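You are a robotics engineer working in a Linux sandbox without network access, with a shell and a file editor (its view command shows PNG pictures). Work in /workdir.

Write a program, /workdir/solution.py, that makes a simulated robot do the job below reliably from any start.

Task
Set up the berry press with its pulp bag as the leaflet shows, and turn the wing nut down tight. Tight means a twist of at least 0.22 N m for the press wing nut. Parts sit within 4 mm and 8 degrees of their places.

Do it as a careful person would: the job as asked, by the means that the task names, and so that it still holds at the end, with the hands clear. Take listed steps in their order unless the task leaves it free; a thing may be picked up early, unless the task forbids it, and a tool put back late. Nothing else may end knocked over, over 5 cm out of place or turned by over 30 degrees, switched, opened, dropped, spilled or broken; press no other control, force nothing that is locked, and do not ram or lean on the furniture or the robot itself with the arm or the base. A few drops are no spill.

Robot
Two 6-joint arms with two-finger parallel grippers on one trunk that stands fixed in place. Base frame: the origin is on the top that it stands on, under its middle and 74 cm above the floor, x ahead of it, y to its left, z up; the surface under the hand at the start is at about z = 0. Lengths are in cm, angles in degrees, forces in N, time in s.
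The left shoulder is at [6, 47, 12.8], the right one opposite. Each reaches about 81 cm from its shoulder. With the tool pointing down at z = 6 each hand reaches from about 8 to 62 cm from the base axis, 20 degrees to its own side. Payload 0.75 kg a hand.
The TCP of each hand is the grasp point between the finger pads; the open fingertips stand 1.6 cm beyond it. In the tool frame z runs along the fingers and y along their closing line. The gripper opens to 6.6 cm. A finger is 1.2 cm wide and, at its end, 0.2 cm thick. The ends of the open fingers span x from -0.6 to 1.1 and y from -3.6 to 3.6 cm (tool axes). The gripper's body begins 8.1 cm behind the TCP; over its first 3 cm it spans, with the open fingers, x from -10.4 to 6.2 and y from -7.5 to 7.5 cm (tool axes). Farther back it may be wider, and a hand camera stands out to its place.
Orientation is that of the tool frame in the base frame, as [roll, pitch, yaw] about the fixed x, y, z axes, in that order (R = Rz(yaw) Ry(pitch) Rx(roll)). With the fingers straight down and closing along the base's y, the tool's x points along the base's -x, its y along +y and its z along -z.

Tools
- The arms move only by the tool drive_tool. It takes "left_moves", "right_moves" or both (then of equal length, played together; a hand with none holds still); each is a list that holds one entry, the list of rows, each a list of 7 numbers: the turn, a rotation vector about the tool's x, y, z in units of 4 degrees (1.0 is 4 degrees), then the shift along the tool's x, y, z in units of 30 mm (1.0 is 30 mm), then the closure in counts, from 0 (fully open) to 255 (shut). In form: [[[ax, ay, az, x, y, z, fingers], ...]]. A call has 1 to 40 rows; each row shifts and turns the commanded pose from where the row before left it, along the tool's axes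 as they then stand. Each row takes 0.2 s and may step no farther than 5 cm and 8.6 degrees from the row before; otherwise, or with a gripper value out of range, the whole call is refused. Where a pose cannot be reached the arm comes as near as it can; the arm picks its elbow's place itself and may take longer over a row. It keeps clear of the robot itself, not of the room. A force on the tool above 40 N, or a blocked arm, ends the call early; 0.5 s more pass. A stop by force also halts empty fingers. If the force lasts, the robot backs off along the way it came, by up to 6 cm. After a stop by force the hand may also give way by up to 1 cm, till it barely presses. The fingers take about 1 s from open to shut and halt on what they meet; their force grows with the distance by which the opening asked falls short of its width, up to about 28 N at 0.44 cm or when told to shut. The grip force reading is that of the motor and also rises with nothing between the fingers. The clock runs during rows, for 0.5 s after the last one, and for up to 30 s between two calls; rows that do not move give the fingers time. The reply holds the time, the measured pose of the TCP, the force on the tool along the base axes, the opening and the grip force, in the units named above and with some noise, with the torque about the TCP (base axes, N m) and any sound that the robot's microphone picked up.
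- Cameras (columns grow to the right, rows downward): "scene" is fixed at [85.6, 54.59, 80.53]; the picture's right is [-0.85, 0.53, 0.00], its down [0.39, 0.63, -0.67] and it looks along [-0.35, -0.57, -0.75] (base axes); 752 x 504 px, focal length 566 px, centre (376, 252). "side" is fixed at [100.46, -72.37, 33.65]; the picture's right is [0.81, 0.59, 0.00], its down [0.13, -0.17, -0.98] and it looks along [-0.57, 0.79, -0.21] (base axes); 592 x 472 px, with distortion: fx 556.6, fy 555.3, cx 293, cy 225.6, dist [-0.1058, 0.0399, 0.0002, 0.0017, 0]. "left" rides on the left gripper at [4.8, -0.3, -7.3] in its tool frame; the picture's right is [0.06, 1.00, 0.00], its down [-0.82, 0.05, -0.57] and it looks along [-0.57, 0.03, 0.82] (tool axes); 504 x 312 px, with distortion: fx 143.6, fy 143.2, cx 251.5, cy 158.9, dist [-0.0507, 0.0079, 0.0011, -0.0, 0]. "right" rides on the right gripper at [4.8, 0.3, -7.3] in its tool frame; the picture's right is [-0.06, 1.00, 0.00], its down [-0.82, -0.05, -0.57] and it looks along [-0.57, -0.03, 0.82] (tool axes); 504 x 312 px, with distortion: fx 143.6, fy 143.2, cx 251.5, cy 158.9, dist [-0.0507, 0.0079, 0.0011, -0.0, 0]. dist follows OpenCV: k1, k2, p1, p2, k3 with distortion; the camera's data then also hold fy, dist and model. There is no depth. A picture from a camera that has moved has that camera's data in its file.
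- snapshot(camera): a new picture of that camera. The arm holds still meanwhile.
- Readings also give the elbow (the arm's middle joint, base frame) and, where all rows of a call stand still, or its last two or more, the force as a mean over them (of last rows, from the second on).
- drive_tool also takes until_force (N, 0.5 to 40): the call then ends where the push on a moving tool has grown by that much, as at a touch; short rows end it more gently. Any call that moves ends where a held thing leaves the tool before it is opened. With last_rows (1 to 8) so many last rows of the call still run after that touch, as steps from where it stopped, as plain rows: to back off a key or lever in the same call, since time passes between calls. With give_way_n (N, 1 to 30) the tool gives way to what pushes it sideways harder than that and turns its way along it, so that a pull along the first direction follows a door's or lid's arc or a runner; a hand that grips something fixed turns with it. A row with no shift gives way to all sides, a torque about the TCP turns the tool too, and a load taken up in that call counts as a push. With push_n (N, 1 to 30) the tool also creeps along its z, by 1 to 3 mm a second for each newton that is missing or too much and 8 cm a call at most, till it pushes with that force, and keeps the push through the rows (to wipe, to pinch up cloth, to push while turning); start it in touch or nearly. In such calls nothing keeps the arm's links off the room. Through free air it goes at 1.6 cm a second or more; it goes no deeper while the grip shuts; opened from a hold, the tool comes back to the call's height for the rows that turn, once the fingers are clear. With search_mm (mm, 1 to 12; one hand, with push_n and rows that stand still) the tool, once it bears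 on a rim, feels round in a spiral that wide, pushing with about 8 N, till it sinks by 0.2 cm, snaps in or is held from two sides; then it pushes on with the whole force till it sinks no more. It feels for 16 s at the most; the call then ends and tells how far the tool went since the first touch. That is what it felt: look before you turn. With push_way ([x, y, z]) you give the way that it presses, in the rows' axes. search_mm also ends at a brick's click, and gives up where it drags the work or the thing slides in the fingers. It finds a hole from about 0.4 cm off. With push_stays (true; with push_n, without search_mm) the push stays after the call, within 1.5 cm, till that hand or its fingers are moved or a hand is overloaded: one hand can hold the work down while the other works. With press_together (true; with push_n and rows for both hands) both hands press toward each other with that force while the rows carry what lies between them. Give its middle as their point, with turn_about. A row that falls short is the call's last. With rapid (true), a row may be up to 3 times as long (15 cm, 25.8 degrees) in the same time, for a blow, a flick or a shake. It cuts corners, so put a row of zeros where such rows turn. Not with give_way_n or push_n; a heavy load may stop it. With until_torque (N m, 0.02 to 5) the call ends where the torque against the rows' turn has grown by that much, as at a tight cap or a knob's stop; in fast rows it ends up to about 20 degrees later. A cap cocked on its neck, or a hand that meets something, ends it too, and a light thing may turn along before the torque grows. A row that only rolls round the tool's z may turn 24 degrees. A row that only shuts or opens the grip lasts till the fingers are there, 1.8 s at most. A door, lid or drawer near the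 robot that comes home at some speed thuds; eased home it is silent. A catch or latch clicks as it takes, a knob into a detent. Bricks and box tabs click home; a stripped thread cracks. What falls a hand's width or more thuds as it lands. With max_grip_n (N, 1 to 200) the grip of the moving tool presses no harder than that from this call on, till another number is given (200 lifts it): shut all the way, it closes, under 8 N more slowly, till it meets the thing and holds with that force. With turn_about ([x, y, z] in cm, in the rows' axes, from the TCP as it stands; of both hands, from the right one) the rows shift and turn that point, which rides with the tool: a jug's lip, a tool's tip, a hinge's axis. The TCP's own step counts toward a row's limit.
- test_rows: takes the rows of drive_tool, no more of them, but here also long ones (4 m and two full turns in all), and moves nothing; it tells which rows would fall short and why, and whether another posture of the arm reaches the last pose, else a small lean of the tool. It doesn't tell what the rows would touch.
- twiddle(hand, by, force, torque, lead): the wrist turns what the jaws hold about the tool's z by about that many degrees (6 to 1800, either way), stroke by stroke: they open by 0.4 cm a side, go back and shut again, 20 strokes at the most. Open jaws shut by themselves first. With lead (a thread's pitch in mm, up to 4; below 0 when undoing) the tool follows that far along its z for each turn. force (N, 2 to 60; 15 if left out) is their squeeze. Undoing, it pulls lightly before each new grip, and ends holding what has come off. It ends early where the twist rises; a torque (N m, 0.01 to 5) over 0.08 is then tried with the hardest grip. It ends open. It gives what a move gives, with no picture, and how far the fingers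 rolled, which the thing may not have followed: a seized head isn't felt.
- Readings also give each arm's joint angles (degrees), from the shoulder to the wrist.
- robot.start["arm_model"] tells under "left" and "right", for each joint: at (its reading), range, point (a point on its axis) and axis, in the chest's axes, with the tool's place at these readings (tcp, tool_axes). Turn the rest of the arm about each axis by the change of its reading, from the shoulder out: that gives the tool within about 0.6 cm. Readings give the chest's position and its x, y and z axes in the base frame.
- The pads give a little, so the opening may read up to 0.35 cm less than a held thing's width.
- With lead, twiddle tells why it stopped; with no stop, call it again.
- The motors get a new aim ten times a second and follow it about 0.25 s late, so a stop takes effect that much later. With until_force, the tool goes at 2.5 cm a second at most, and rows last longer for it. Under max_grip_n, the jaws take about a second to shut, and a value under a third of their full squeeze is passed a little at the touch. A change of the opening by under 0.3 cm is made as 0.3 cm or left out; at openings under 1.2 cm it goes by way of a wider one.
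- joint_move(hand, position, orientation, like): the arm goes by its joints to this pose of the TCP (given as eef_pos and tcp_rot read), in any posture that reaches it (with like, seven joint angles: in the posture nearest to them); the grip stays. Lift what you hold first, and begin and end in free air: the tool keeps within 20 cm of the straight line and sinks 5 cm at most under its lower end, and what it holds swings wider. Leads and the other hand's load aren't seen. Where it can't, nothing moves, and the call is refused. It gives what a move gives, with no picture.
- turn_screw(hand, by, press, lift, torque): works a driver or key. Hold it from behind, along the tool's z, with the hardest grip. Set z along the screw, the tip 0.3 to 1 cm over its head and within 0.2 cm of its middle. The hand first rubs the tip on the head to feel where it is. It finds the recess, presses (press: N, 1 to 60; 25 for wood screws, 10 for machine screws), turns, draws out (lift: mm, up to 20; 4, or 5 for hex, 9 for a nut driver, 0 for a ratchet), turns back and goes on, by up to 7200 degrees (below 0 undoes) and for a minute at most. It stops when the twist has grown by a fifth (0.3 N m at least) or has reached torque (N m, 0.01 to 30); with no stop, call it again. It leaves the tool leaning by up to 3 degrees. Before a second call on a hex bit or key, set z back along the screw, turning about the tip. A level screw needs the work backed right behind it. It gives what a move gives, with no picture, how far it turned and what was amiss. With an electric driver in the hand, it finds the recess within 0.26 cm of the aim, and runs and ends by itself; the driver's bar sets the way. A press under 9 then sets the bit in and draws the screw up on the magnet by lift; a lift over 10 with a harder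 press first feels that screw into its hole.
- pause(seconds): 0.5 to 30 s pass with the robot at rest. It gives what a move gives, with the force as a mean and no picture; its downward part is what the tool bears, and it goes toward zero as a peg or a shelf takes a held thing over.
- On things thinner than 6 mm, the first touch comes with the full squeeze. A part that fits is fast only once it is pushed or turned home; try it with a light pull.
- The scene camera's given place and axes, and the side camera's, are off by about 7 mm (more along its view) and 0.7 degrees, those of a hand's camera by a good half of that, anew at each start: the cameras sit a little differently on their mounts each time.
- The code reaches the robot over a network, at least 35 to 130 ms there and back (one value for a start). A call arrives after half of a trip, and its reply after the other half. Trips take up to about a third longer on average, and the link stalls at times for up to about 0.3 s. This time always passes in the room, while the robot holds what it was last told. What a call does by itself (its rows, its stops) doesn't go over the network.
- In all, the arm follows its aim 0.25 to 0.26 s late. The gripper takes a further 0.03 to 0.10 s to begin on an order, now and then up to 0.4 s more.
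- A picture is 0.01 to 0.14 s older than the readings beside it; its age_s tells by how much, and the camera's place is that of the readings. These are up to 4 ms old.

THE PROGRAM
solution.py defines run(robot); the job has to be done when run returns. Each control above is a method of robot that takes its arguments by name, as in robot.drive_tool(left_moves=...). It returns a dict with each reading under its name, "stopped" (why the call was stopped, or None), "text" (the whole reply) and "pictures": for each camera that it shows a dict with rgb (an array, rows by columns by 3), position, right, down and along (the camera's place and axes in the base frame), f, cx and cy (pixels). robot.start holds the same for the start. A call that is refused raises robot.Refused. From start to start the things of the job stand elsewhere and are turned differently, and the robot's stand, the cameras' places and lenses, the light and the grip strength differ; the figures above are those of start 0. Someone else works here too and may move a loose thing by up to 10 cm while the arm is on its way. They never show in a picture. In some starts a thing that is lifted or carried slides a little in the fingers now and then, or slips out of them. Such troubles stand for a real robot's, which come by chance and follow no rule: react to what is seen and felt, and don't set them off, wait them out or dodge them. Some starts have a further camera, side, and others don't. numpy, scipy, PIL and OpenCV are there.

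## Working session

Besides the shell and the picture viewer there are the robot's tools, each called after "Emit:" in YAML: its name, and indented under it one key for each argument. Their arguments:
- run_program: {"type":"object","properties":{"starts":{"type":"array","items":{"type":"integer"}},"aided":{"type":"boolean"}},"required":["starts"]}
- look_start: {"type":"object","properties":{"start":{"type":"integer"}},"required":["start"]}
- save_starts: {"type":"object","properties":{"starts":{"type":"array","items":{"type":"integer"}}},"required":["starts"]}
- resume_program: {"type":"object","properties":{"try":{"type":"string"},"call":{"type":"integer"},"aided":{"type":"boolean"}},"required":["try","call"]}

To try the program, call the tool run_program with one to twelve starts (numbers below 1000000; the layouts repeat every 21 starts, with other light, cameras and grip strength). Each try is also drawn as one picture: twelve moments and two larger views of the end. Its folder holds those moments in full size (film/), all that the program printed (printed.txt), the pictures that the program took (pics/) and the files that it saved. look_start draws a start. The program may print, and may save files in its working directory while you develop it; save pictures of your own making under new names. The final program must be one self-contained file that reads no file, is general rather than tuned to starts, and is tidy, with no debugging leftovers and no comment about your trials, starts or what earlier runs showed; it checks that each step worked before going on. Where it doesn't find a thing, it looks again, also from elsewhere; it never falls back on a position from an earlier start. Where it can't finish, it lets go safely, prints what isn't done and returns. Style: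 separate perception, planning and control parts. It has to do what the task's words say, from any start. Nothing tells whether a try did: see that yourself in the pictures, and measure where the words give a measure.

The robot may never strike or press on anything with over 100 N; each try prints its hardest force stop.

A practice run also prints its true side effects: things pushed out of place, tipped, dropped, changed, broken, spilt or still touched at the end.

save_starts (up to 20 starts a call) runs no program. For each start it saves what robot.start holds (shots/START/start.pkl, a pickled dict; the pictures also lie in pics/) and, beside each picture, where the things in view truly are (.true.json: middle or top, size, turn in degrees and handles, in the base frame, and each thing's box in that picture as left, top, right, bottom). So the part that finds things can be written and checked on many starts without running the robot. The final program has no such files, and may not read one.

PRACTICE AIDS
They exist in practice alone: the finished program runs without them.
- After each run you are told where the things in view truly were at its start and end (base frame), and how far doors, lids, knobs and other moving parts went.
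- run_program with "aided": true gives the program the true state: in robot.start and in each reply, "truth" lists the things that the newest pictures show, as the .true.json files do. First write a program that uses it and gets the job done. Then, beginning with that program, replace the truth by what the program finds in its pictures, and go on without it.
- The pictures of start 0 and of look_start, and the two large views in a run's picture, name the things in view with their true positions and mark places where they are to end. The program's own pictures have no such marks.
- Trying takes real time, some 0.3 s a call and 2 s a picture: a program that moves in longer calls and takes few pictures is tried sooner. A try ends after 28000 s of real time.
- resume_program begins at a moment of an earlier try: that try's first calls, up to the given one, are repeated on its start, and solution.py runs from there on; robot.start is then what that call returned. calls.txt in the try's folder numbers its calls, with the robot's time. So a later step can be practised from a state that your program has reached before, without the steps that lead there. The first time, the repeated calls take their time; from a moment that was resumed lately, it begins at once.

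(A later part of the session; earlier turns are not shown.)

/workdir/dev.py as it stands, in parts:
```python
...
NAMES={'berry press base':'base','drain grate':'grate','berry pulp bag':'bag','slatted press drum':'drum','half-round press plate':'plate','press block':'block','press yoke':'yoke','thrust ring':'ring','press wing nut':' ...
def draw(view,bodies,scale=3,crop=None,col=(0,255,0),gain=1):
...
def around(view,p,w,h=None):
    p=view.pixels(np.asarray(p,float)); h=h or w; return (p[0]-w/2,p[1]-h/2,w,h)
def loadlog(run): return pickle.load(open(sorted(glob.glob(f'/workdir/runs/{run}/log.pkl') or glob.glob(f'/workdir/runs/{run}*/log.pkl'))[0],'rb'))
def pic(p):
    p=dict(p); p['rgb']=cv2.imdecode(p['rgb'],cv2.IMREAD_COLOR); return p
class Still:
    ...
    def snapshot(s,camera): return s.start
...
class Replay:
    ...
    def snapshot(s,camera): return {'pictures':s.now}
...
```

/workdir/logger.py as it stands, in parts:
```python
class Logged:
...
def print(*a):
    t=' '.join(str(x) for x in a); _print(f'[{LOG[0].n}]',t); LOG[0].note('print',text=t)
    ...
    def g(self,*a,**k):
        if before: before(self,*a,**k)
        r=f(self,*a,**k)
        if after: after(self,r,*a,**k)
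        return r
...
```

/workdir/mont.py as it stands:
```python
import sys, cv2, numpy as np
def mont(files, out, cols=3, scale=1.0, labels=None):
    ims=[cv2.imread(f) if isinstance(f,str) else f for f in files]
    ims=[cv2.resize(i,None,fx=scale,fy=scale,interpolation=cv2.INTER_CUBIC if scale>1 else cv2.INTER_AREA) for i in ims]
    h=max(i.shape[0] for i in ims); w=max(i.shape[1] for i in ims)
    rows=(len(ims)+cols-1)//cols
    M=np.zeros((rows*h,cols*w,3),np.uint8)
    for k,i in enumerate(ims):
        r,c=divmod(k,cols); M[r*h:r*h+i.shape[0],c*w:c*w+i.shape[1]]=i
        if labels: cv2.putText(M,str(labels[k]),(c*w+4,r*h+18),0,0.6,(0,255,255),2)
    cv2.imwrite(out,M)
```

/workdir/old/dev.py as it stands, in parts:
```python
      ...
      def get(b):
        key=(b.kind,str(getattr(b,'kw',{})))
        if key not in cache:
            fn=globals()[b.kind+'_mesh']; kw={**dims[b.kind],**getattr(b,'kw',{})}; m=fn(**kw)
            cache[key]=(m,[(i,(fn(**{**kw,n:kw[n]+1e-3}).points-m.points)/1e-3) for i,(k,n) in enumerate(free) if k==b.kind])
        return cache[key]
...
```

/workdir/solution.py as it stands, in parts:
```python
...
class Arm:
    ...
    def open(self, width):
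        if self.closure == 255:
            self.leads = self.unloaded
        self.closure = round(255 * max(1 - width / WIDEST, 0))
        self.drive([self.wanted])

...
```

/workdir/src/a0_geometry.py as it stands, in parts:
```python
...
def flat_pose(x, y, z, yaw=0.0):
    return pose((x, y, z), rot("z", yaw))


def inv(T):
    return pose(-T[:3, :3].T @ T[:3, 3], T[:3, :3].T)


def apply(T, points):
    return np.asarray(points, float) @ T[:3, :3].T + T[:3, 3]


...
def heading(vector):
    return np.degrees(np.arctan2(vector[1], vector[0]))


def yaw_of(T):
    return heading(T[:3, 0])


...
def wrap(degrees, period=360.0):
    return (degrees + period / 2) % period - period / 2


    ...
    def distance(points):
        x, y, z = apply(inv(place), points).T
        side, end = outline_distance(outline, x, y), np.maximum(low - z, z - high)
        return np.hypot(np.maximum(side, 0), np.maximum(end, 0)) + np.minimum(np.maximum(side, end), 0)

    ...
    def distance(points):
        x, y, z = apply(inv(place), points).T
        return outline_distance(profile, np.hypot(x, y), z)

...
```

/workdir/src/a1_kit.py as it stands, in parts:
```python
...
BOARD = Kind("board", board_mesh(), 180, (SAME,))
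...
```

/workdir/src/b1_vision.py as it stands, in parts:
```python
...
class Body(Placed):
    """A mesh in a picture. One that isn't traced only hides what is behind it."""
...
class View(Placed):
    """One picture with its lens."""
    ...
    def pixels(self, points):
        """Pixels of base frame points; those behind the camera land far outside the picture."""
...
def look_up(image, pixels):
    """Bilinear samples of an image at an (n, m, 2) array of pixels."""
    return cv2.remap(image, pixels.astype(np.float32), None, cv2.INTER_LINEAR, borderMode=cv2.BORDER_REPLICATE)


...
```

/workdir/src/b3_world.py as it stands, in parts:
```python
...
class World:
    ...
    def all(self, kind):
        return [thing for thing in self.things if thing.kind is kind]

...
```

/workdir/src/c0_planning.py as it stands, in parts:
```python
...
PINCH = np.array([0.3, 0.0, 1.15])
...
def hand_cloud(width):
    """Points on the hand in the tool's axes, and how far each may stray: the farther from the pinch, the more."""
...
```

Emit:
run_program:
  starts: [2,13]
  aided: true

```text
start 2: the program ran to its end; ended at 346 s after 319 calls; force stops 0; side effects: none; picture: runs/021_start2/film.png
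truly, at the start (base frame, cm): berry press base middle [39.8, -0.5, 9.3], turned 84.0 degrees; drain grate middle [51.9, -13.4, 2.2], turned 84.0 degrees; berry pulp bag middle [48.4, -35.5, 2.9], turned -170.0 degrees; slatted press drum middle [34.0, -21.0, 4.4], turned 84.0 degrees; half-round press plate middle [34.6, 17.2, 2.5], turned 84.0 degrees; press block middle [40.7, 25.8, 1.9], turned 86.0 degrees; half-round press plate middle [45.2, 34.6, 2.3], turned -102.0 degrees; press block middle [58.0, 20.3, 1.9], turned 90.0 degrees; press yoke middle [46.8, 17.0, 2.2], turned -101.0 degrees; thrust ring middle [58.7, -1.0, 1.4], turned -81.0 degrees; press wing nut middle [56.2, 33.7, 1.8], turned -76.0 degrees; leaflet middle [18.0, 2.0, 14.2], turned 84.0 degrees; project board middle [34.3, 0.1, 0.5], turned 84.0 degrees
truly, at the end (base frame, cm): berry press base middle [39.8, -0.3, 9.3], turned 83.0 degrees; berry pulp bag middle [39.7, -0.5, 6.3], turned 116.0 degrees; slatted press drum middle [39.9, -0.2, 7.2], turned 21.0 degrees; half-round press plate middle [34.8, 16.7, 2.5], turned 84.0 degrees; press block middle [40.7, 25.8, 1.9], turned 86.0 degrees; half-round press plate middle [37.4, -0.1, 9.9], turned 83.0 degrees; press block middle [58.0, 20.3, 1.9], turned 90.0 degrees; press yoke middle [46.8, 17.0, 2.2], turned -101.0 degrees; thrust ring middle [58.8, -1.0, 1.4], turned -81.0 degrees; press wing nut middle [56.2, 33.7, 1.8], turned -76.0 degrees; leaflet middle [18.1, 2.0, 14.2], turned 84.0 degrees; project board middle [34.3, 0.1, 0.5], turned 84.0 degrees
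[23] grate right cost 0.6 54/108
[92]   at [ 0.08 -0.05  0.02] 0.2
[93] bag right cost 2.3 25/60
[182]   at [-0.16  0.17  0.11] 0.2
[183] drum right cost 0.7 45/78
[247]   at [ 0.17 -0.11 -0.07] 0.2
[248] plate left cost 2.0 -18/-96
[299]   at [ 0.02 -0.11  0.06] 0.0
[300] plate left cost 2.8 18/-96
[315] the left arm stopped: stopped in row 6 (left hand): the held thing left the tool; the
[319]   landed [37.4, -0.1, 9.9] 0
[319] no plan plate

start 13: the program ran to its end; ended at 639 s after 599 calls; force stops 0; side effects: none; picture: runs/021_start13/film.png
truly, at the start (base frame, cm): berry press base middle [39.2, -1.1, 9.3], turned 87.0 degrees; drain grate middle [52.1, -13.2, 2.2], turned 87.0 degrees; berry pulp bag middle [50.3, -31.0, 2.9], turned 98.0 degrees; slatted press drum middle [34.7, -21.9, 4.4], turned 87.0 degrees; half-round press plate middle [32.9, 16.3, 2.5], turned 87.0 degrees; press block middle [38.4, 25.2, 1.9], turned 89.0 degrees; half-round press plate middle [43.1, 15.8, 2.5], turned -93.0 degrees; press block middle [38.7, 30.2, 1.9], turned 85.0 degrees; press yoke middle [54.9, 11.5, 2.2], turned 137.0 degrees; thrust ring middle [60.2, 0.2, 1.4], turned -43.0 degrees; press wing nut middle [59.3, 30.7, 2.3], turned -107.0 degrees; leaflet middle [17.3, 0.0, 14.2], turned 87.0 degrees; project board middle [33.7, -0.8, 0.5], turned 87.0 degrees
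truly, at the end (base frame, cm): berry press base middle [39.2, -1.0, 9.3], turned 87.0 degrees; berry pulp bag middle [39.1, -1.0, 6.3], turned 14.0 degrees; slatted press drum middle [39.2, -0.8, 7.2], turned 20.0 degrees; half-round press plate middle [36.5, -0.4, 9.9], turned 82.0 degrees; press block middle [39.1, -2.8, 11.9], turned -97.0 degrees; half-round press plate middle [41.9, -1.1, 9.9], turned -94.0 degrees; press block middle [39.4, 1.4, 11.9], turned -98.0 degrees; press yoke middle [39.2, -1.0, 13.9], turned 87.0 degrees; thrust ring middle [39.3, -1.0, 15.6], turned -99.0 degrees; press wing nut middle [59.3, 30.7, 2.3], turned -107.0 degrees; project board middle [33.7, -0.8, 0.5], turned 87.0 degrees; leaflet middle [17.3, 0.0, 14.2], turned 87.0 degrees
[23] grate right cost 0.6 54/111
[89]   at [-0.06 -0.04  0.01] 0.8
[90] bag right cost 2.2 25/51
[168]   at [-0.13  0.21  0.1 ] 0.8
[169] drum right cost 0.7 45/81
[250]   at [ 0.1  -0.03 -0.07] 0.2
[251] plate left cost 2.4 45/-93
[297]   at [ 0.09  0.07 -0.01] 0.5
[298] plate left cost 1.9 18/-93
[350]   at [0.06 0.01 0.02] 0.9
[351] block left cost 1.9 -27/-3
[408]   at [ 0.07 -0.06  0.05] 0.2
[410] block left cost 1.5 -18/-3
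[465]   at [ 0.11 -0.09  0.05] 0.7
[466] yoke left cost 0.7 27/-93
[484] the left arm stopped: stopped in row 10 (left hand): the held thing left the tool; th
[488] yoke left cost 0.7 27/-93
[542]   at [ 0.09  0.09 -0.16] 4.8
[543] ring left cost 1.0 54/-117
[598]   at [-0.03 -0.02 -0.13] 3.5
```

```bash
cd /workdir && export OMP_NUM_THREADS=1 OPENBLAS_NUM_THREADS=1 && python tl.py 021_start13 505 542 | cut -c1-130; python show.py 021_start13 596:sc,596:si,596:h,540:h 1.8 220
```

```text
507 LOOK ['left', 'scene', 'side']  yoke 0.66 [39.55 -0.91 18.5 ] tilt 1.3 err [ 0.37 -0.03 -0.07  0.42  0.34]
510 LOOK ['left', 'scene', 'side']  yoke 0.65 [39.55 -0.9  18.5 ] tilt 1.3 err [ 0.36 -0.03 -0.08  0.44  0.32]
511 l [39.51 -1.   17.72] lag [-0.1  -0.06 -0.38] F [ 11 -14   2] w 3.57
512 l [39.51 -0.93 17.71] lag [-0.08  0.01 -0.38] F [ 4 -6 -4] w 3.57
513 l [39.57 -1.   17.81] lag [-0.02 -0.06 -0.29] F [ 10 -13   0] w 3.57
514 l [39.65 -0.97 17.99] lag [ 0.05 -0.03 -0.11] F [ 13 -17   3] w 3.57
515 l [39.65 -0.98 18.12] lag [ 0.05 -0.03  0.02] F [  9 -12   0] w 3.57
516 l [39.65 -0.96 17.93] lag [ 0.05 -0.01  0.08] F [ 14 -17   2] w 3.57
517 l [39.68 -0.92 17.58] lag [ 0.08  0.03 -0.02] F [ 15 -16   2] w 3.57
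518 l [39.63 -0.92 17.36] lag [0.03 0.02 0.02] F [ 15 -17   3] w 3.57
519 l [39.63 -0.91 17.1 ] lag [ 0.04  0.04 -0.  ] F [ 15 -18   3] w 3.57
520 l [39.65 -0.89 16.88] lag [0.05 0.06 0.03] F [ 15 -16   2] w 3.57
521 l [39.68 -0.88 16.26] lag [0.08 0.07 0.08] F [ 14 -17   2] w 3.57
522 l [39.69 -0.91 15.68] lag [0.09 0.03 0.12] F [ 13 -15   1] w 3.57
523 l [39.57 -0.95 15.12] lag [-0.02  0.    0.13] F [ 12 -16   1] w 3.57
524 l [39.57 -0.95 14.43] lag [-0.02 -0.    0.01] F [ 13 -16   1] w 3.57
525 l [39.57 -0.94 13.55] lag [-0.03  0.01 -0.18] F [ 12 -16   0] w 3.57
526 l [39.58 -0.95 13.45] lag [-0.01  0.   -0.03] F [ 1 -1 -6] w 3.57
527 l [39.52 -0.99 13.36] lag [-0.07 -0.04  0.13] F [  9 -12   0] w 3.57
528 l [39.54 -1.02 13.04] lag [-0.05 -0.07  0.06] F [ 2 -3 -2] w 3.57
529 l [39.56 -1.   12.91] lag [-0.04 -0.05  0.19] F [  9 -10   6] w 3.57
530 l [39.56 -1.04 12.86] lag [-0.04 -0.08  0.39] F [ 5 -6  6] w 3.57
531 l [39.59 -1.05 12.64] lag [-0.01 -0.09  0.41] F [ 1 -1  5] w 3.57
532 l [39.6  -1.05 12.61] lag [-0.   -0.09  0.63] F [-2  4  8] w 3.57
533 l [39.6  -1.05 12.61] lag [-0.   -0.09  0.7 ] F [-2  3  7] w 3.57
536 LOOK ['left', 'scene', 'side']  yoke 0.62 [39.59 -0.94 12.64] tilt 4.8 err [ 0.38 -0.04 -0.04 -0.41 -0.23]
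537 l [39.53 -0.83 12.67] lag [-0.06  0.1   0.03] F [-6  7 -6] w 3.57
538 l [39.53 -0.92 12.76] lag [-0.06  0.02  0.12] F [-2  4 -2] w 5.37
539 l [39.54 -0.21 17.68] lag [ 0.01 -0.18 -0.14] F [ 0 -1 -5] w 5.37
542 LOOK ['left', 'scene', 'side'] 
542 #   at [ 0.09  0.09 -0.16] 4.8
```

View /workdir/tmp/a.png

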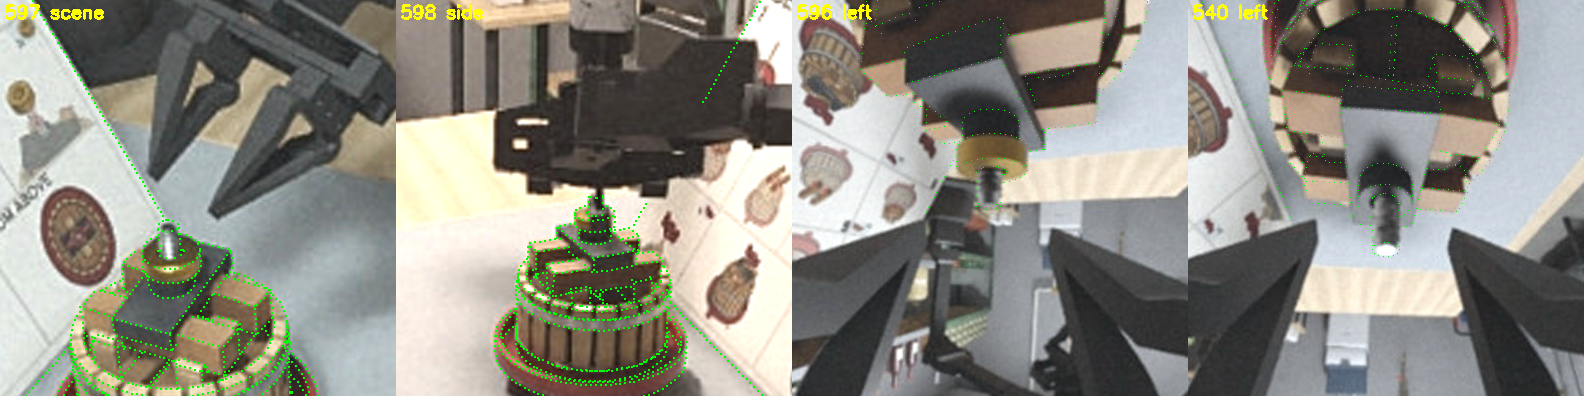

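```bash
cd /workdir && export OMP_NUM_THREADS=1 OPENBLAS_NUM_THREADS=1 && cat > tr.py <<'EOF'
"""tr.py run [from to]: changes of the true poses in the press frame"""
from dev import *
L=loadlog(sys.argv[1]); a,b=(int(sys.argv[2]),int(sys.argv[3])) if len(sys.argv)>3 else (0,1e9); seen=[]; B=None
for name,k,d in L:
    if k=='print' and a<=d['n']<=b and not d['text'].startswith(('pick','  at')): print(d['n'],'#',d['text'][:70])
    if name=='note' or not d.get('truth'): continue
    T=d['truth']; base=[u for u in T if 'base' in u['name']]
    if not base: continue
    if B is None: yaw=[u for u in T if 'board' in u['name']][0]['yaw']; B0=np.array(base[0]['centre'])
    B=flat_pose(*base[0]['centre'][:2],.9,yaw); o=''
    for u in T:
        n=NAMES[u['name']]; c=apply(inv(B),u['centre']) if n!='base' else np.array(u['centre'])-B0; v=np.r_[c,wrap(u['yaw']-yaw,180)*(n in('plate','block','yoke','nut','base')),u['tilt']]
        if n in('board','leaflet') or np.hypot(*c[:2])>7: continue
        if not any(m==n and (np.abs(v-x)<[.15,.15,.09,1.2,1.2]).all() for m,x in seen): seen=[(m,x) for m,x in seen if m!=n or np.linalg.norm((v-x)[:2])>1.5]+[(n,v)]; o+=f' {n} {np.round(c,2)} yaw {v[3]:.0f} tilt {v[4]:.0f};'
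    if o and a<=d['n']<=b: print(d['n'],o)
EOF
python tr.py 021_start13 240 600; python - <<'EOF'
from dev import *
L=loadlog('021_start13'); print([d for n,k,d in L if n=='snapshot'][-2]['truth'][3])
EOF
```

```text
242  drum [ 0.21 -0.19  6.4 ] yaw -0 tilt 0;
243  drum [ 0.21 -0.19  6.3 ] yaw -0 tilt 0;
251 # plate left cost 2.4 45/-93
266 # place plate
268  plate [-0.24  2.69 13.4 ] yaw 1 tilt 0;
273  plate [-0.03  2.5  12.7 ] yaw 1 tilt 1;
289  plate [0.17 2.51 9.  ] yaw 1 tilt 0;
298 # plate left cost 1.9 18/-93
313 # place plate
316  plate [-0.07 -2.51 13.4 ] yaw 0 tilt 1;
322  plate [ 0.04 -2.6  12.7 ] yaw 1 tilt 1;
342  plate [-0.06 -2.61  9.  ] yaw 1 tilt 1;
351 # block left cost 1.9 -27/-3
365 # place block
368  block [-2.01  0.1  14.6 ] yaw 0 tilt 8;
375  block [-2.  -0.  14.7] yaw 0 tilt 3;
400  block [-2.  -0.1 11. ] yaw 0 tilt 3;
406  block [-2.  -0.1 11. ] yaw 0 tilt 0;
410 # block left cost 1.5 -18/-3
427 # place block
430  block [ 2.1   0.01 15.5 ] yaw 0 tilt 4;
434  block [ 2.01 -0.1  14.8 ] yaw 0 tilt 3;
457  block [ 2.11 -0.09 11.1 ] yaw 1 tilt 3;
463  drum [0.2  0.01 6.3 ] yaw -0 tilt 0; plate [0.46 2.73 9.  ] yaw -5 tilt 0; block [-1.8   0.01 11.  ] yaw -4 tilt 0; plate [ 0.04 -2.7   9.  ] yaw -1 tilt 0; block [ 2.31 -0.08 11.  ] yaw -5 tilt 0;
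466 # yoke left cost 0.7 27/-93
483 # place yoke
484 # the left arm stopped: stopped in row 10 (left hand): the held thing le
488 # yoke left cost 0.7 27/-93
503 # place yoke
505  yoke [ 0.1   0.01 18.9 ] yaw 0 tilt 1;
534  yoke [-0.  0. 13.] yaw 1 tilt 5;
543 # ring left cost 1.0 54/-117
560 # place ring
562  ring [ 0.1   0.01 18.7 ] yaw -0 tilt 1;
567  ring [ 0.11 -0.09 18.1 ] yaw -0 tilt 1;
590  ring [ 0.01 -0.1  14.8 ] yaw -0 tilt 0;
596  ring [ 0.01 -0.1  14.7 ] yaw -0 tilt 5;
{'name': 'slatted press drum', 'centre': [39.2, -0.8, 7.2], 'size': [12.4, 12.4, 7.0], 'yaw': 20.0, 'tilt': 0, 'foot_top_z': [3.7, 10.7]}
```

```bash
cd /workdir && export OMP_NUM_THREADS=1 OPENBLAS_NUM_THREADS=1 && python tl.py 021_start13 450 465 | cut -c1-130; python show.py 021_start13 457:sc,457:si,457:h,463:h 1.8 220
```

```text
450 l [39.75  1.06 12.78] lag [ 0.   -0.02  0.08] F [  8 -17   2] w 1.7
451 l [39.75  1.17 12.39] lag [0.   0.08 0.31] F [ 2 -4  2] w 1.7
452 l [39.71  1.06 11.9 ] lag [-0.04 -0.02  0.21] F [ 0 -2  4] w 1.7
453 l [39.79  1.11 11.28] lag [0.04 0.02 0.07] F [-3  5  0] w 1.7
454 l [39.74  1.05 10.95] lag [-0.01 -0.03 -0.  ] F [  6 -12   4] w 1.7
455 l [39.77  1.03 10.97] lag [ 0.03 -0.05  0.26] F [  6 -10   4] w 1.7
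456 l [39.78  1.04 10.98] lag [ 0.03 -0.04  0.51] F [  5 -10   7] w 1.7
459 LOOK ['left', 'scene', 'side']  block 0.7 [39.79  1.12 10.91] tilt 1.5 err [ 0.37  0.04 -0.1  -0.43 -1.49]
460 l [39.8   1.12 10.91] lag [0.01 0.   0.  ] F [-1  2  0] w 1.7
461 l [39.7   1.03 10.98] lag [-0.09 -0.08  0.07] F [-4  8 -4] w 3.57
462 l [36.91  1.25 16.92] lag [-0.01 -0.05  0.14] F [ 1 -1 -6] w 3.6
465 LOOK ['left', 'scene', 'side'] 
465 #   at [ 0.11 -0.09  0.05] 0.7
```

View /workdir/tmp/a.png

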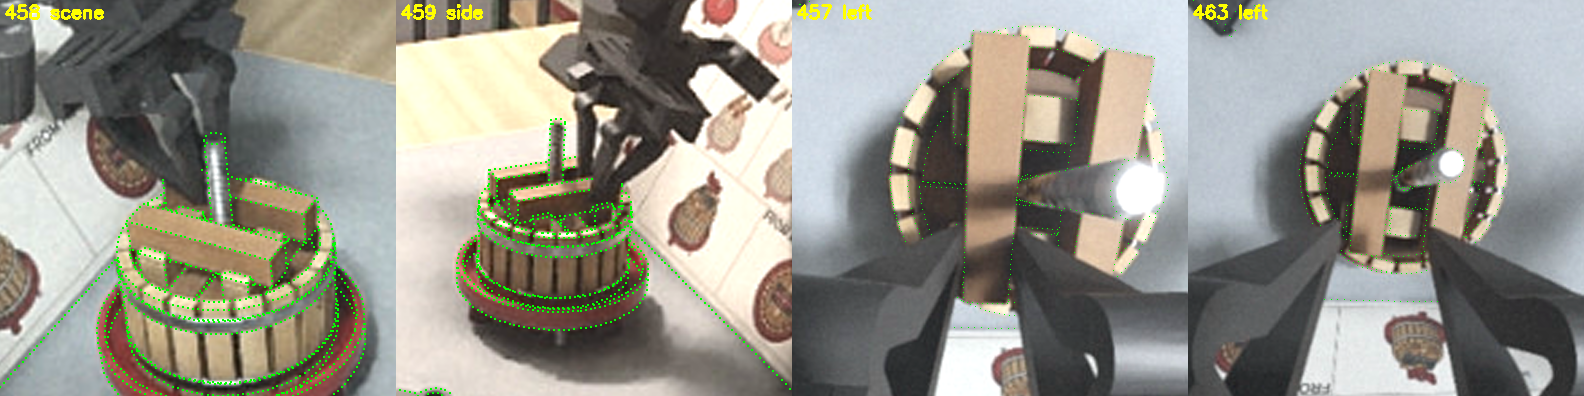

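```bash
cd /workdir && export OMP_NUM_THREADS=1 OPENBLAS_NUM_THREADS=1 && cat > raw.py <<'EOF'
"""raw.py run n:cam,... what size scale [gain] [overlay]: crops round a thing"""
from dev import *
L=loadlog(sys.argv[1]); size=int(sys.argv[4]); sc=float(sys.argv[5]); gain=float(sys.argv[6]) if len(sys.argv)>6 else 1.2
KINDS=[t.kind for t in World(Still(0)).things]; calls={d['n']:d for name,k,d in L if name!='note'}; ims=[]; labels=[]
for a in sys.argv[2].split(','):
    n,_,cam=a.partition(':')
    for name,k,d in L:
        vs=[v for v in d['views'] if v[0]>=int(n) and (not cam or v[1].startswith(cam) or cam=='h' and v[1] in('left','right'))] if k=='look' else []
        if vs: break
    n,c,T=vs[0]; v=View(pic(calls[n]['pictures'][c]),[T]); j=[k.name for k in KINDS].index(sys.argv[3].rstrip('2'))+sys.argv[3].endswith('2'); s=2.2 if c in d['hands'] else 1
    B=[Body(kind.mesh,[t[0]],kind is not BOARD) for kind,t in zip(KINDS,d['things']) if t[1]] if len(sys.argv)>7 else []
    ims.append(cv2.resize(draw(v,B,sc/s,around(v,apply(d['things'][j][0],KINDS[j].mesh.centre),size*s),gain=gain),(int(size*sc),)*2)); labels.append(f'{n} {c}')
mont(ims,'tmp/a.png',max(1,min(len(ims),int(1600/ims[0].shape[1]))),1.0,labels)
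EOF
python raw.py 021_start13 469:h,469:si,500:si,505:si,505:h,540:si,540:h,596:h yoke 64 6 2
```

```text
(no output)
```

View /workdir/tmp/a.png

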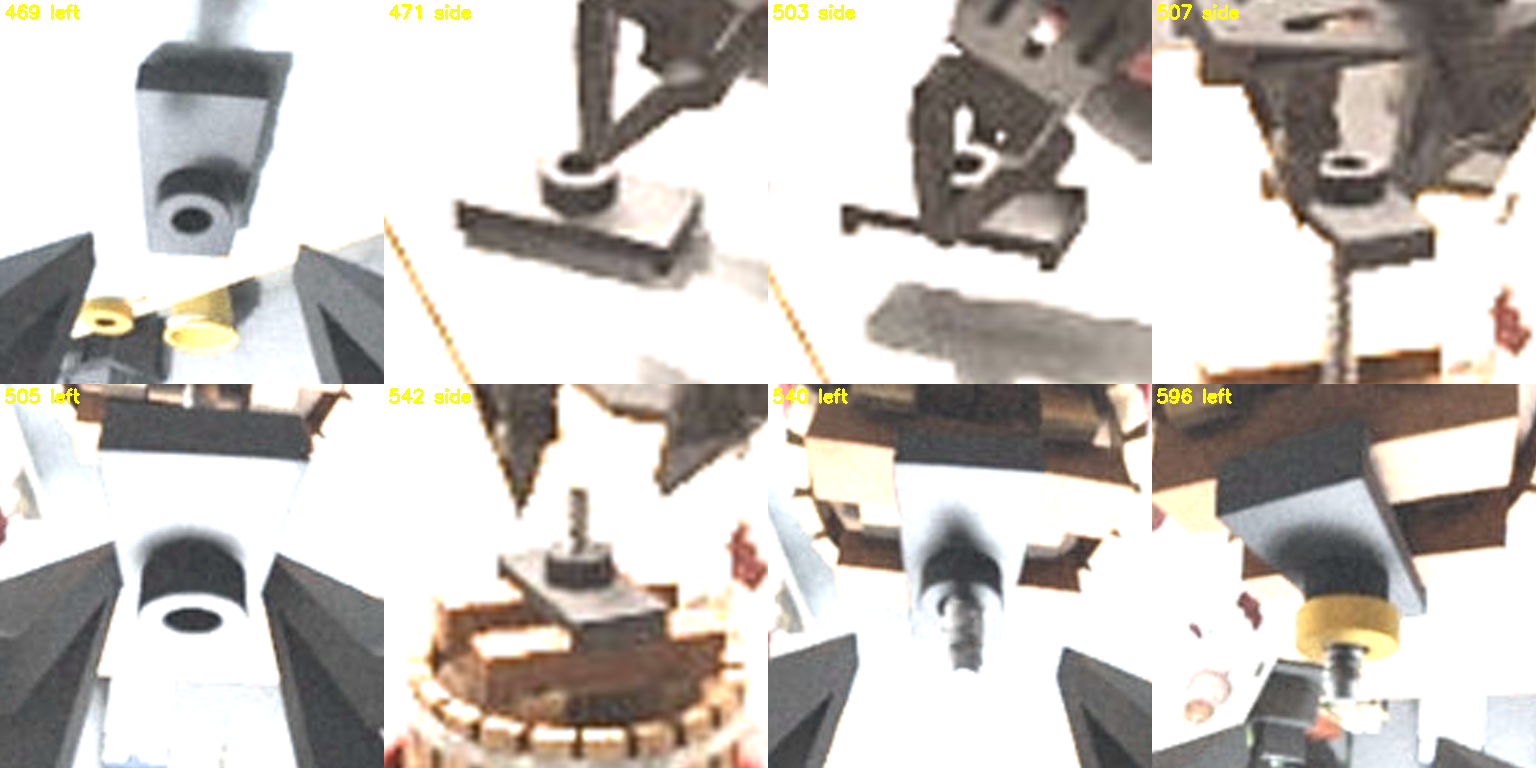

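```bash
cd /workdir && export OMP_NUM_THREADS=1 OPENBLAS_NUM_THREADS=1 && python - <<'EOF'
from dev import *
print({NAMES[u['name']]:u['size'] for u in Still(0).truth})
L=loadlog('021_start13'); C=[(n,k) for n,k,d in L if n!='note' and 460<=d['n']<=462]
r=C[2][1]['left_moves'][0]; C=C[:2]+[('drive_tool',{'left_moves':[x]}) for x in (r[:2],r[2:4],r[4:])]
open('solution.py','w').write(f'''
def run(robot):
    for n,k in {C}:
        getattr(robot,n)(**k); t=robot.snapshot(camera="left")["truth"]; robot.snapshot(camera="side")
        print([(u["centre"][:2],u["yaw"],u["tilt"]) for u in t if "block" in u["name"] or "plate" in u["name"]])
''')
EOF
grep -n "^ *4\(59\|60\)" runs/021_start13/calls.txt | cut -c1-100
```

```text
{'base': [15.8, 15.8, 16.8], 'grate': [10.5, 10.5, 2.6], 'bag': [10.0, 10.0, 4.0], 'drum': [12.4, 12.4, 7.0], 'plate': [10.4, 5.1, 3.2], 'block': [1.8, 9.0, 2.0], 'yoke': [7.6, 3.6, 2.5], 'ring': [3.2, 3.2, 1.0], 'nut': [6.6, 2.6, 2.8], 'leaflet': [42.0, 19.3, 26.5], 'board': [68.0, 53.0, 0.9]}
459:459 486.9 s snapshot
460:460 487.9 s drive_tool
```

Emit:
resume_program:
  try: "021_start13"
  call: 459
  aided: true

```text
start 13: the program ran to its end; ended at 492 s after 15 calls; force stops 0; side effects: none; picture: runs/022_start13/film.png
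truly, at the start (base frame, cm): berry press base middle [39.2, -1.1, 9.3], turned 87.0 degrees; drain grate middle [52.1, -13.2, 2.2], turned 87.0 degrees; berry pulp bag middle [50.3, -31.0, 2.9], turned 98.0 degrees; slatted press drum middle [34.7, -21.9, 4.4], turned 87.0 degrees; half-round press plate middle [32.9, 16.3, 2.5], turned 87.0 degrees; press block middle [38.4, 25.2, 1.9], turned 89.0 degrees; half-round press plate middle [43.1, 15.8, 2.5], turned -93.0 degrees; press block middle [38.7, 30.2, 1.9], turned 85.0 degrees; press yoke middle [54.9, 11.5, 2.2], turned 137.0 degrees; thrust ring middle [60.2, 0.2, 1.4], turned -43.0 degrees; press wing nut middle [59.3, 30.7, 2.3], turned -107.0 degrees; leaflet middle [17.3, 0.0, 14.2], turned 87.0 degrees; project board middle [33.7, -0.8, 0.5], turned 87.0 degrees
truly, at the end (base frame, cm): berry press base middle [39.2, -1.0, 9.3], turned 87.0 degrees; berry pulp bag middle [39.1, -1.0, 6.3], turned 14.0 degrees; slatted press drum middle [39.3, -0.9, 7.2], turned 20.0 degrees; half-round press plate middle [36.6, -0.6, 9.9], turned 85.0 degrees; press block middle [39.1, -2.9, 11.9], turned -96.0 degrees; half-round press plate middle [41.9, -1.1, 9.9], turned -93.0 degrees; press block middle [39.4, 1.3, 11.9], turned -96.0 degrees; press yoke middle [54.9, 11.5, 2.2], turned 137.0 degrees; thrust ring middle [60.2, 0.2, 1.4], turned -43.0 degrees; press wing nut middle [59.3, 30.7, 2.3], turned -107.0 degrees; project board middle [33.7, -0.8, 0.5], turned 87.0 degrees; leaflet middle [17.3, 0.0, 14.2], turned 87.0 degrees
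[([36.7, -0.8], 87.0, 0), ([39.2, -3.0], -93.0, 0), ([41.9, -1.1], -93.0, 0), ([39.4, 1.1], -93.0, 3)]
[([36.6, -0.6], 85.0, 0), ([39.1, -2.9], -96.0, 0), ([41.9, -1.1], -93.0, 0), ([39.4, 1.3], -96.0, 0)]
[([36.6, -0.6], 85.0, 0), ([39.1, -2.9], -96.0, 0), ([41.9, -1.1], -93.0, 0), ([39.4, 1.3], -96.0, 0)]
[([36.6, -0.6], 85.0, 0), ([39.1, -2.9], -96.0, 0), ([41.9, -1.1], -93.0, 0), ([39.4, 1.3], -96.0, 0)]
[([36.6, -0.6], 85.0, 0), ([39.1, -2.9], -96.0, 0), ([41.9, -1.1], -93.0, 0), ([39.4, 1.3], -96.0, 0)]
```

```bash
cd /workdir && export OMP_NUM_THREADS=1 OPENBLAS_NUM_THREADS=1 && python - <<'EOF'
from dev import *
L=loadlog('021_start13'); KINDS=[t.kind for t in World(Still(0)).things]
for n,k,d in L:
    if k=='look' and d['n'] in (402,459):
        H,w=d['hands']['left']; 
        for kind,t in zip(KINDS,d['things']):
            P=apply(inv(t[0])@H,hand_cloud(3.6)[0]); g=kind.mesh.distance(P)
            if g.min()<1.2: print(d['n'],kind.name,round(g.min(),2),hand_cloud(3.6)[0][g.argmin()],P[g.argmin()], apply(inv(t[0])@H,PINCH))
ims=[cv2.imread(f) for f in sorted(glob.glob('runs/022_start13/pics/*.png'))]; print(sorted(glob.glob('runs/022_start13/pics/*.png'))[:6])
ims=[cv2.resize(im[60:220,172:332] if im.shape[0]==312 else im[160:280,240:360],(400,400),interpolation=cv2.INTER_CUBIC) for im in ims[-10:-6]]
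mont([cv2.convertScaleAbs(i,alpha=1.5) for i in ims],'tmp/a.png',4)
EOF
```

```text
402 base 0.82 [ 0.81 -1.83  1.6 ] [-0.16  1.37 11.45] [-1.98  2.05 11.66]
402 plate 0.37 [-0.21 -1.83  1.6 ] [-0.27  2.17  3.54] [-2.04  2.04  4.34]
402 block 0.92 [-0.21 -1.83  1.6 ] [-1.8  -2.27  0.89] [-0.01 -2.13  1.65]
459 base 0.86 [0.81 1.83 1.6 ] [ 0.34  1.38 11.27] [ 2.18  2.02 11.42]
459 plate 0.28 [-0.21 -1.83  1.6 ] [3.9  2.31 3.35] [2.12 1.98 4.07]
459 block 0.85 [-0.69  2.55  0.14] [-1.69 -3.35  2.24] [-4.21 -2.13  1.42]
459 block 0.94 [0.81 1.83 1.6 ] [ 1.82 -1.42  1.23] [-0.02 -2.04  1.43]
['runs/022_start13/pics/500_side.png', 'runs/022_start13/pics/502_left.png', 'runs/022_start13/pics/503_side.png', 'runs/022_start13/pics/505_left.png', 'runs/022_start13/pics/506_side.png', 'runs/022_start13/pics/508_left.png']
```

View /workdir/tmp/a.png

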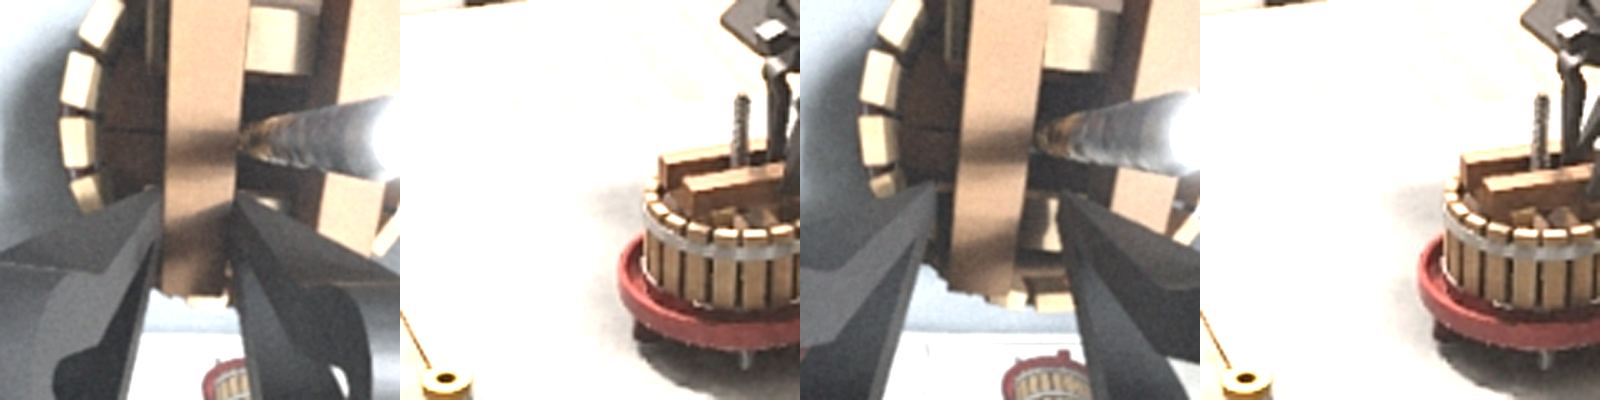

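```bash
cd /workdir && export OMP_NUM_THREADS=1 OPENBLAS_NUM_THREADS=1 && python raw.py 021_start13 20:si,20:sc,22:left,23:right,172:h,255:h,303:h,546:h base 130 3 1.5
```

```text
(no output)
```

View /workdir/tmp/a.png

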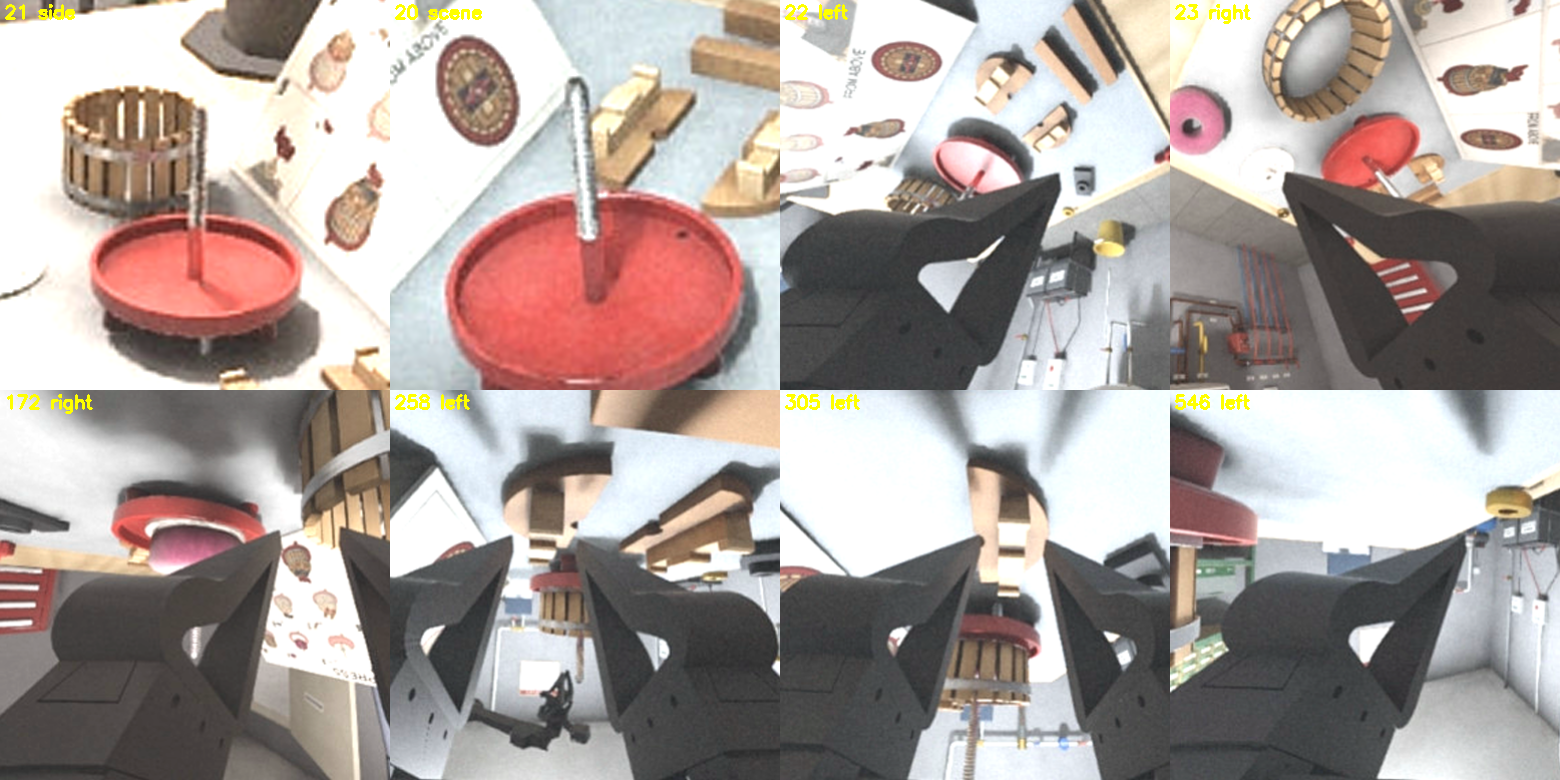

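```bash
cd /workdir && export OMP_NUM_THREADS=1 OPENBLAS_NUM_THREADS=1 && cat > /tmp/t.py <<'EOF'
import sys; sys.path.insert(0,'/workdir')
from dev import *
L=loadlog('021_start13'); calls={d['n']:d for name,k,d in L if name!='note'}; ims=[]; labels=[]
def get(n,cam):
    for name,k,d in L:
        vs=[v for v in d['views'] if v[0]>=n and v[1].startswith(cam)] if k=='look' else []
        if vs: n,c,T=vs[0]; return View(pic(calls[n]['pictures'][c]),[T]),flat_pose(*d['things'][1][0][:3,3],yaw_of(d['things'][0][0])),n
A,Z=np.meshgrid(np.radians(np.arange(-180,180,.25)),np.arange(4,-1,-.035))
for n,cam in ((30,'si'),(260,'si'),(258,'left'),(305,'left'),(546,'left'),(172,'right'),(26,'right'),(96,'right')):
    v,B,n=get(n,cam); P=np.stack([7.5*np.cos(A),7.5*np.sin(A),Z],-1); im=cv2.convertScaleAbs(look_up(v.rgb,v.pixels(apply(B,P)))[:,:,::-1],alpha=2)
    for a in range(0,1440,120): im[-8:,a]=(0,255,0)
    im[114,::6]=(0,255,0); ims.append(im); labels.append(f'{n} {cam} {heading(apply(inv(B),v.T[:3,3])):.0f}')
X,Y=np.meshgrid(np.arange(3,9,.02),np.arange(3,-3,-.02))
for n,cam in ((30,'sc'),(40,'right'),(50,'right')):
    v,B,n=get(n,cam); im=look_up(v.rgb,v.pixels(apply(B,np.stack([X,Y,0*X+2.8],-1))))[...,0]; m=(np.hypot(X-6.4,Y)<.9); t=(im[m].min()+np.median(im[m]))/2; m&=im<t; print(n,X[m].mean(),Y[m].mean(),np.sqrt(m.sum()*.0004/np.pi),im[m].min(),t)
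mont(ims,'tmp/a.png',1,1.0,labels)
EOF
python /tmp/t.py
```

```text
36 6.367054263565894 0.642499999999998 0.3624890633062862 108.0625 121.18164
46 7.039744027303759 0.059709897610918924 0.38629480276462574 52.875 61.191406
81 6.539448051948055 -0.036704545454548154 0.3960594802695323 39.09375 41.6875
```

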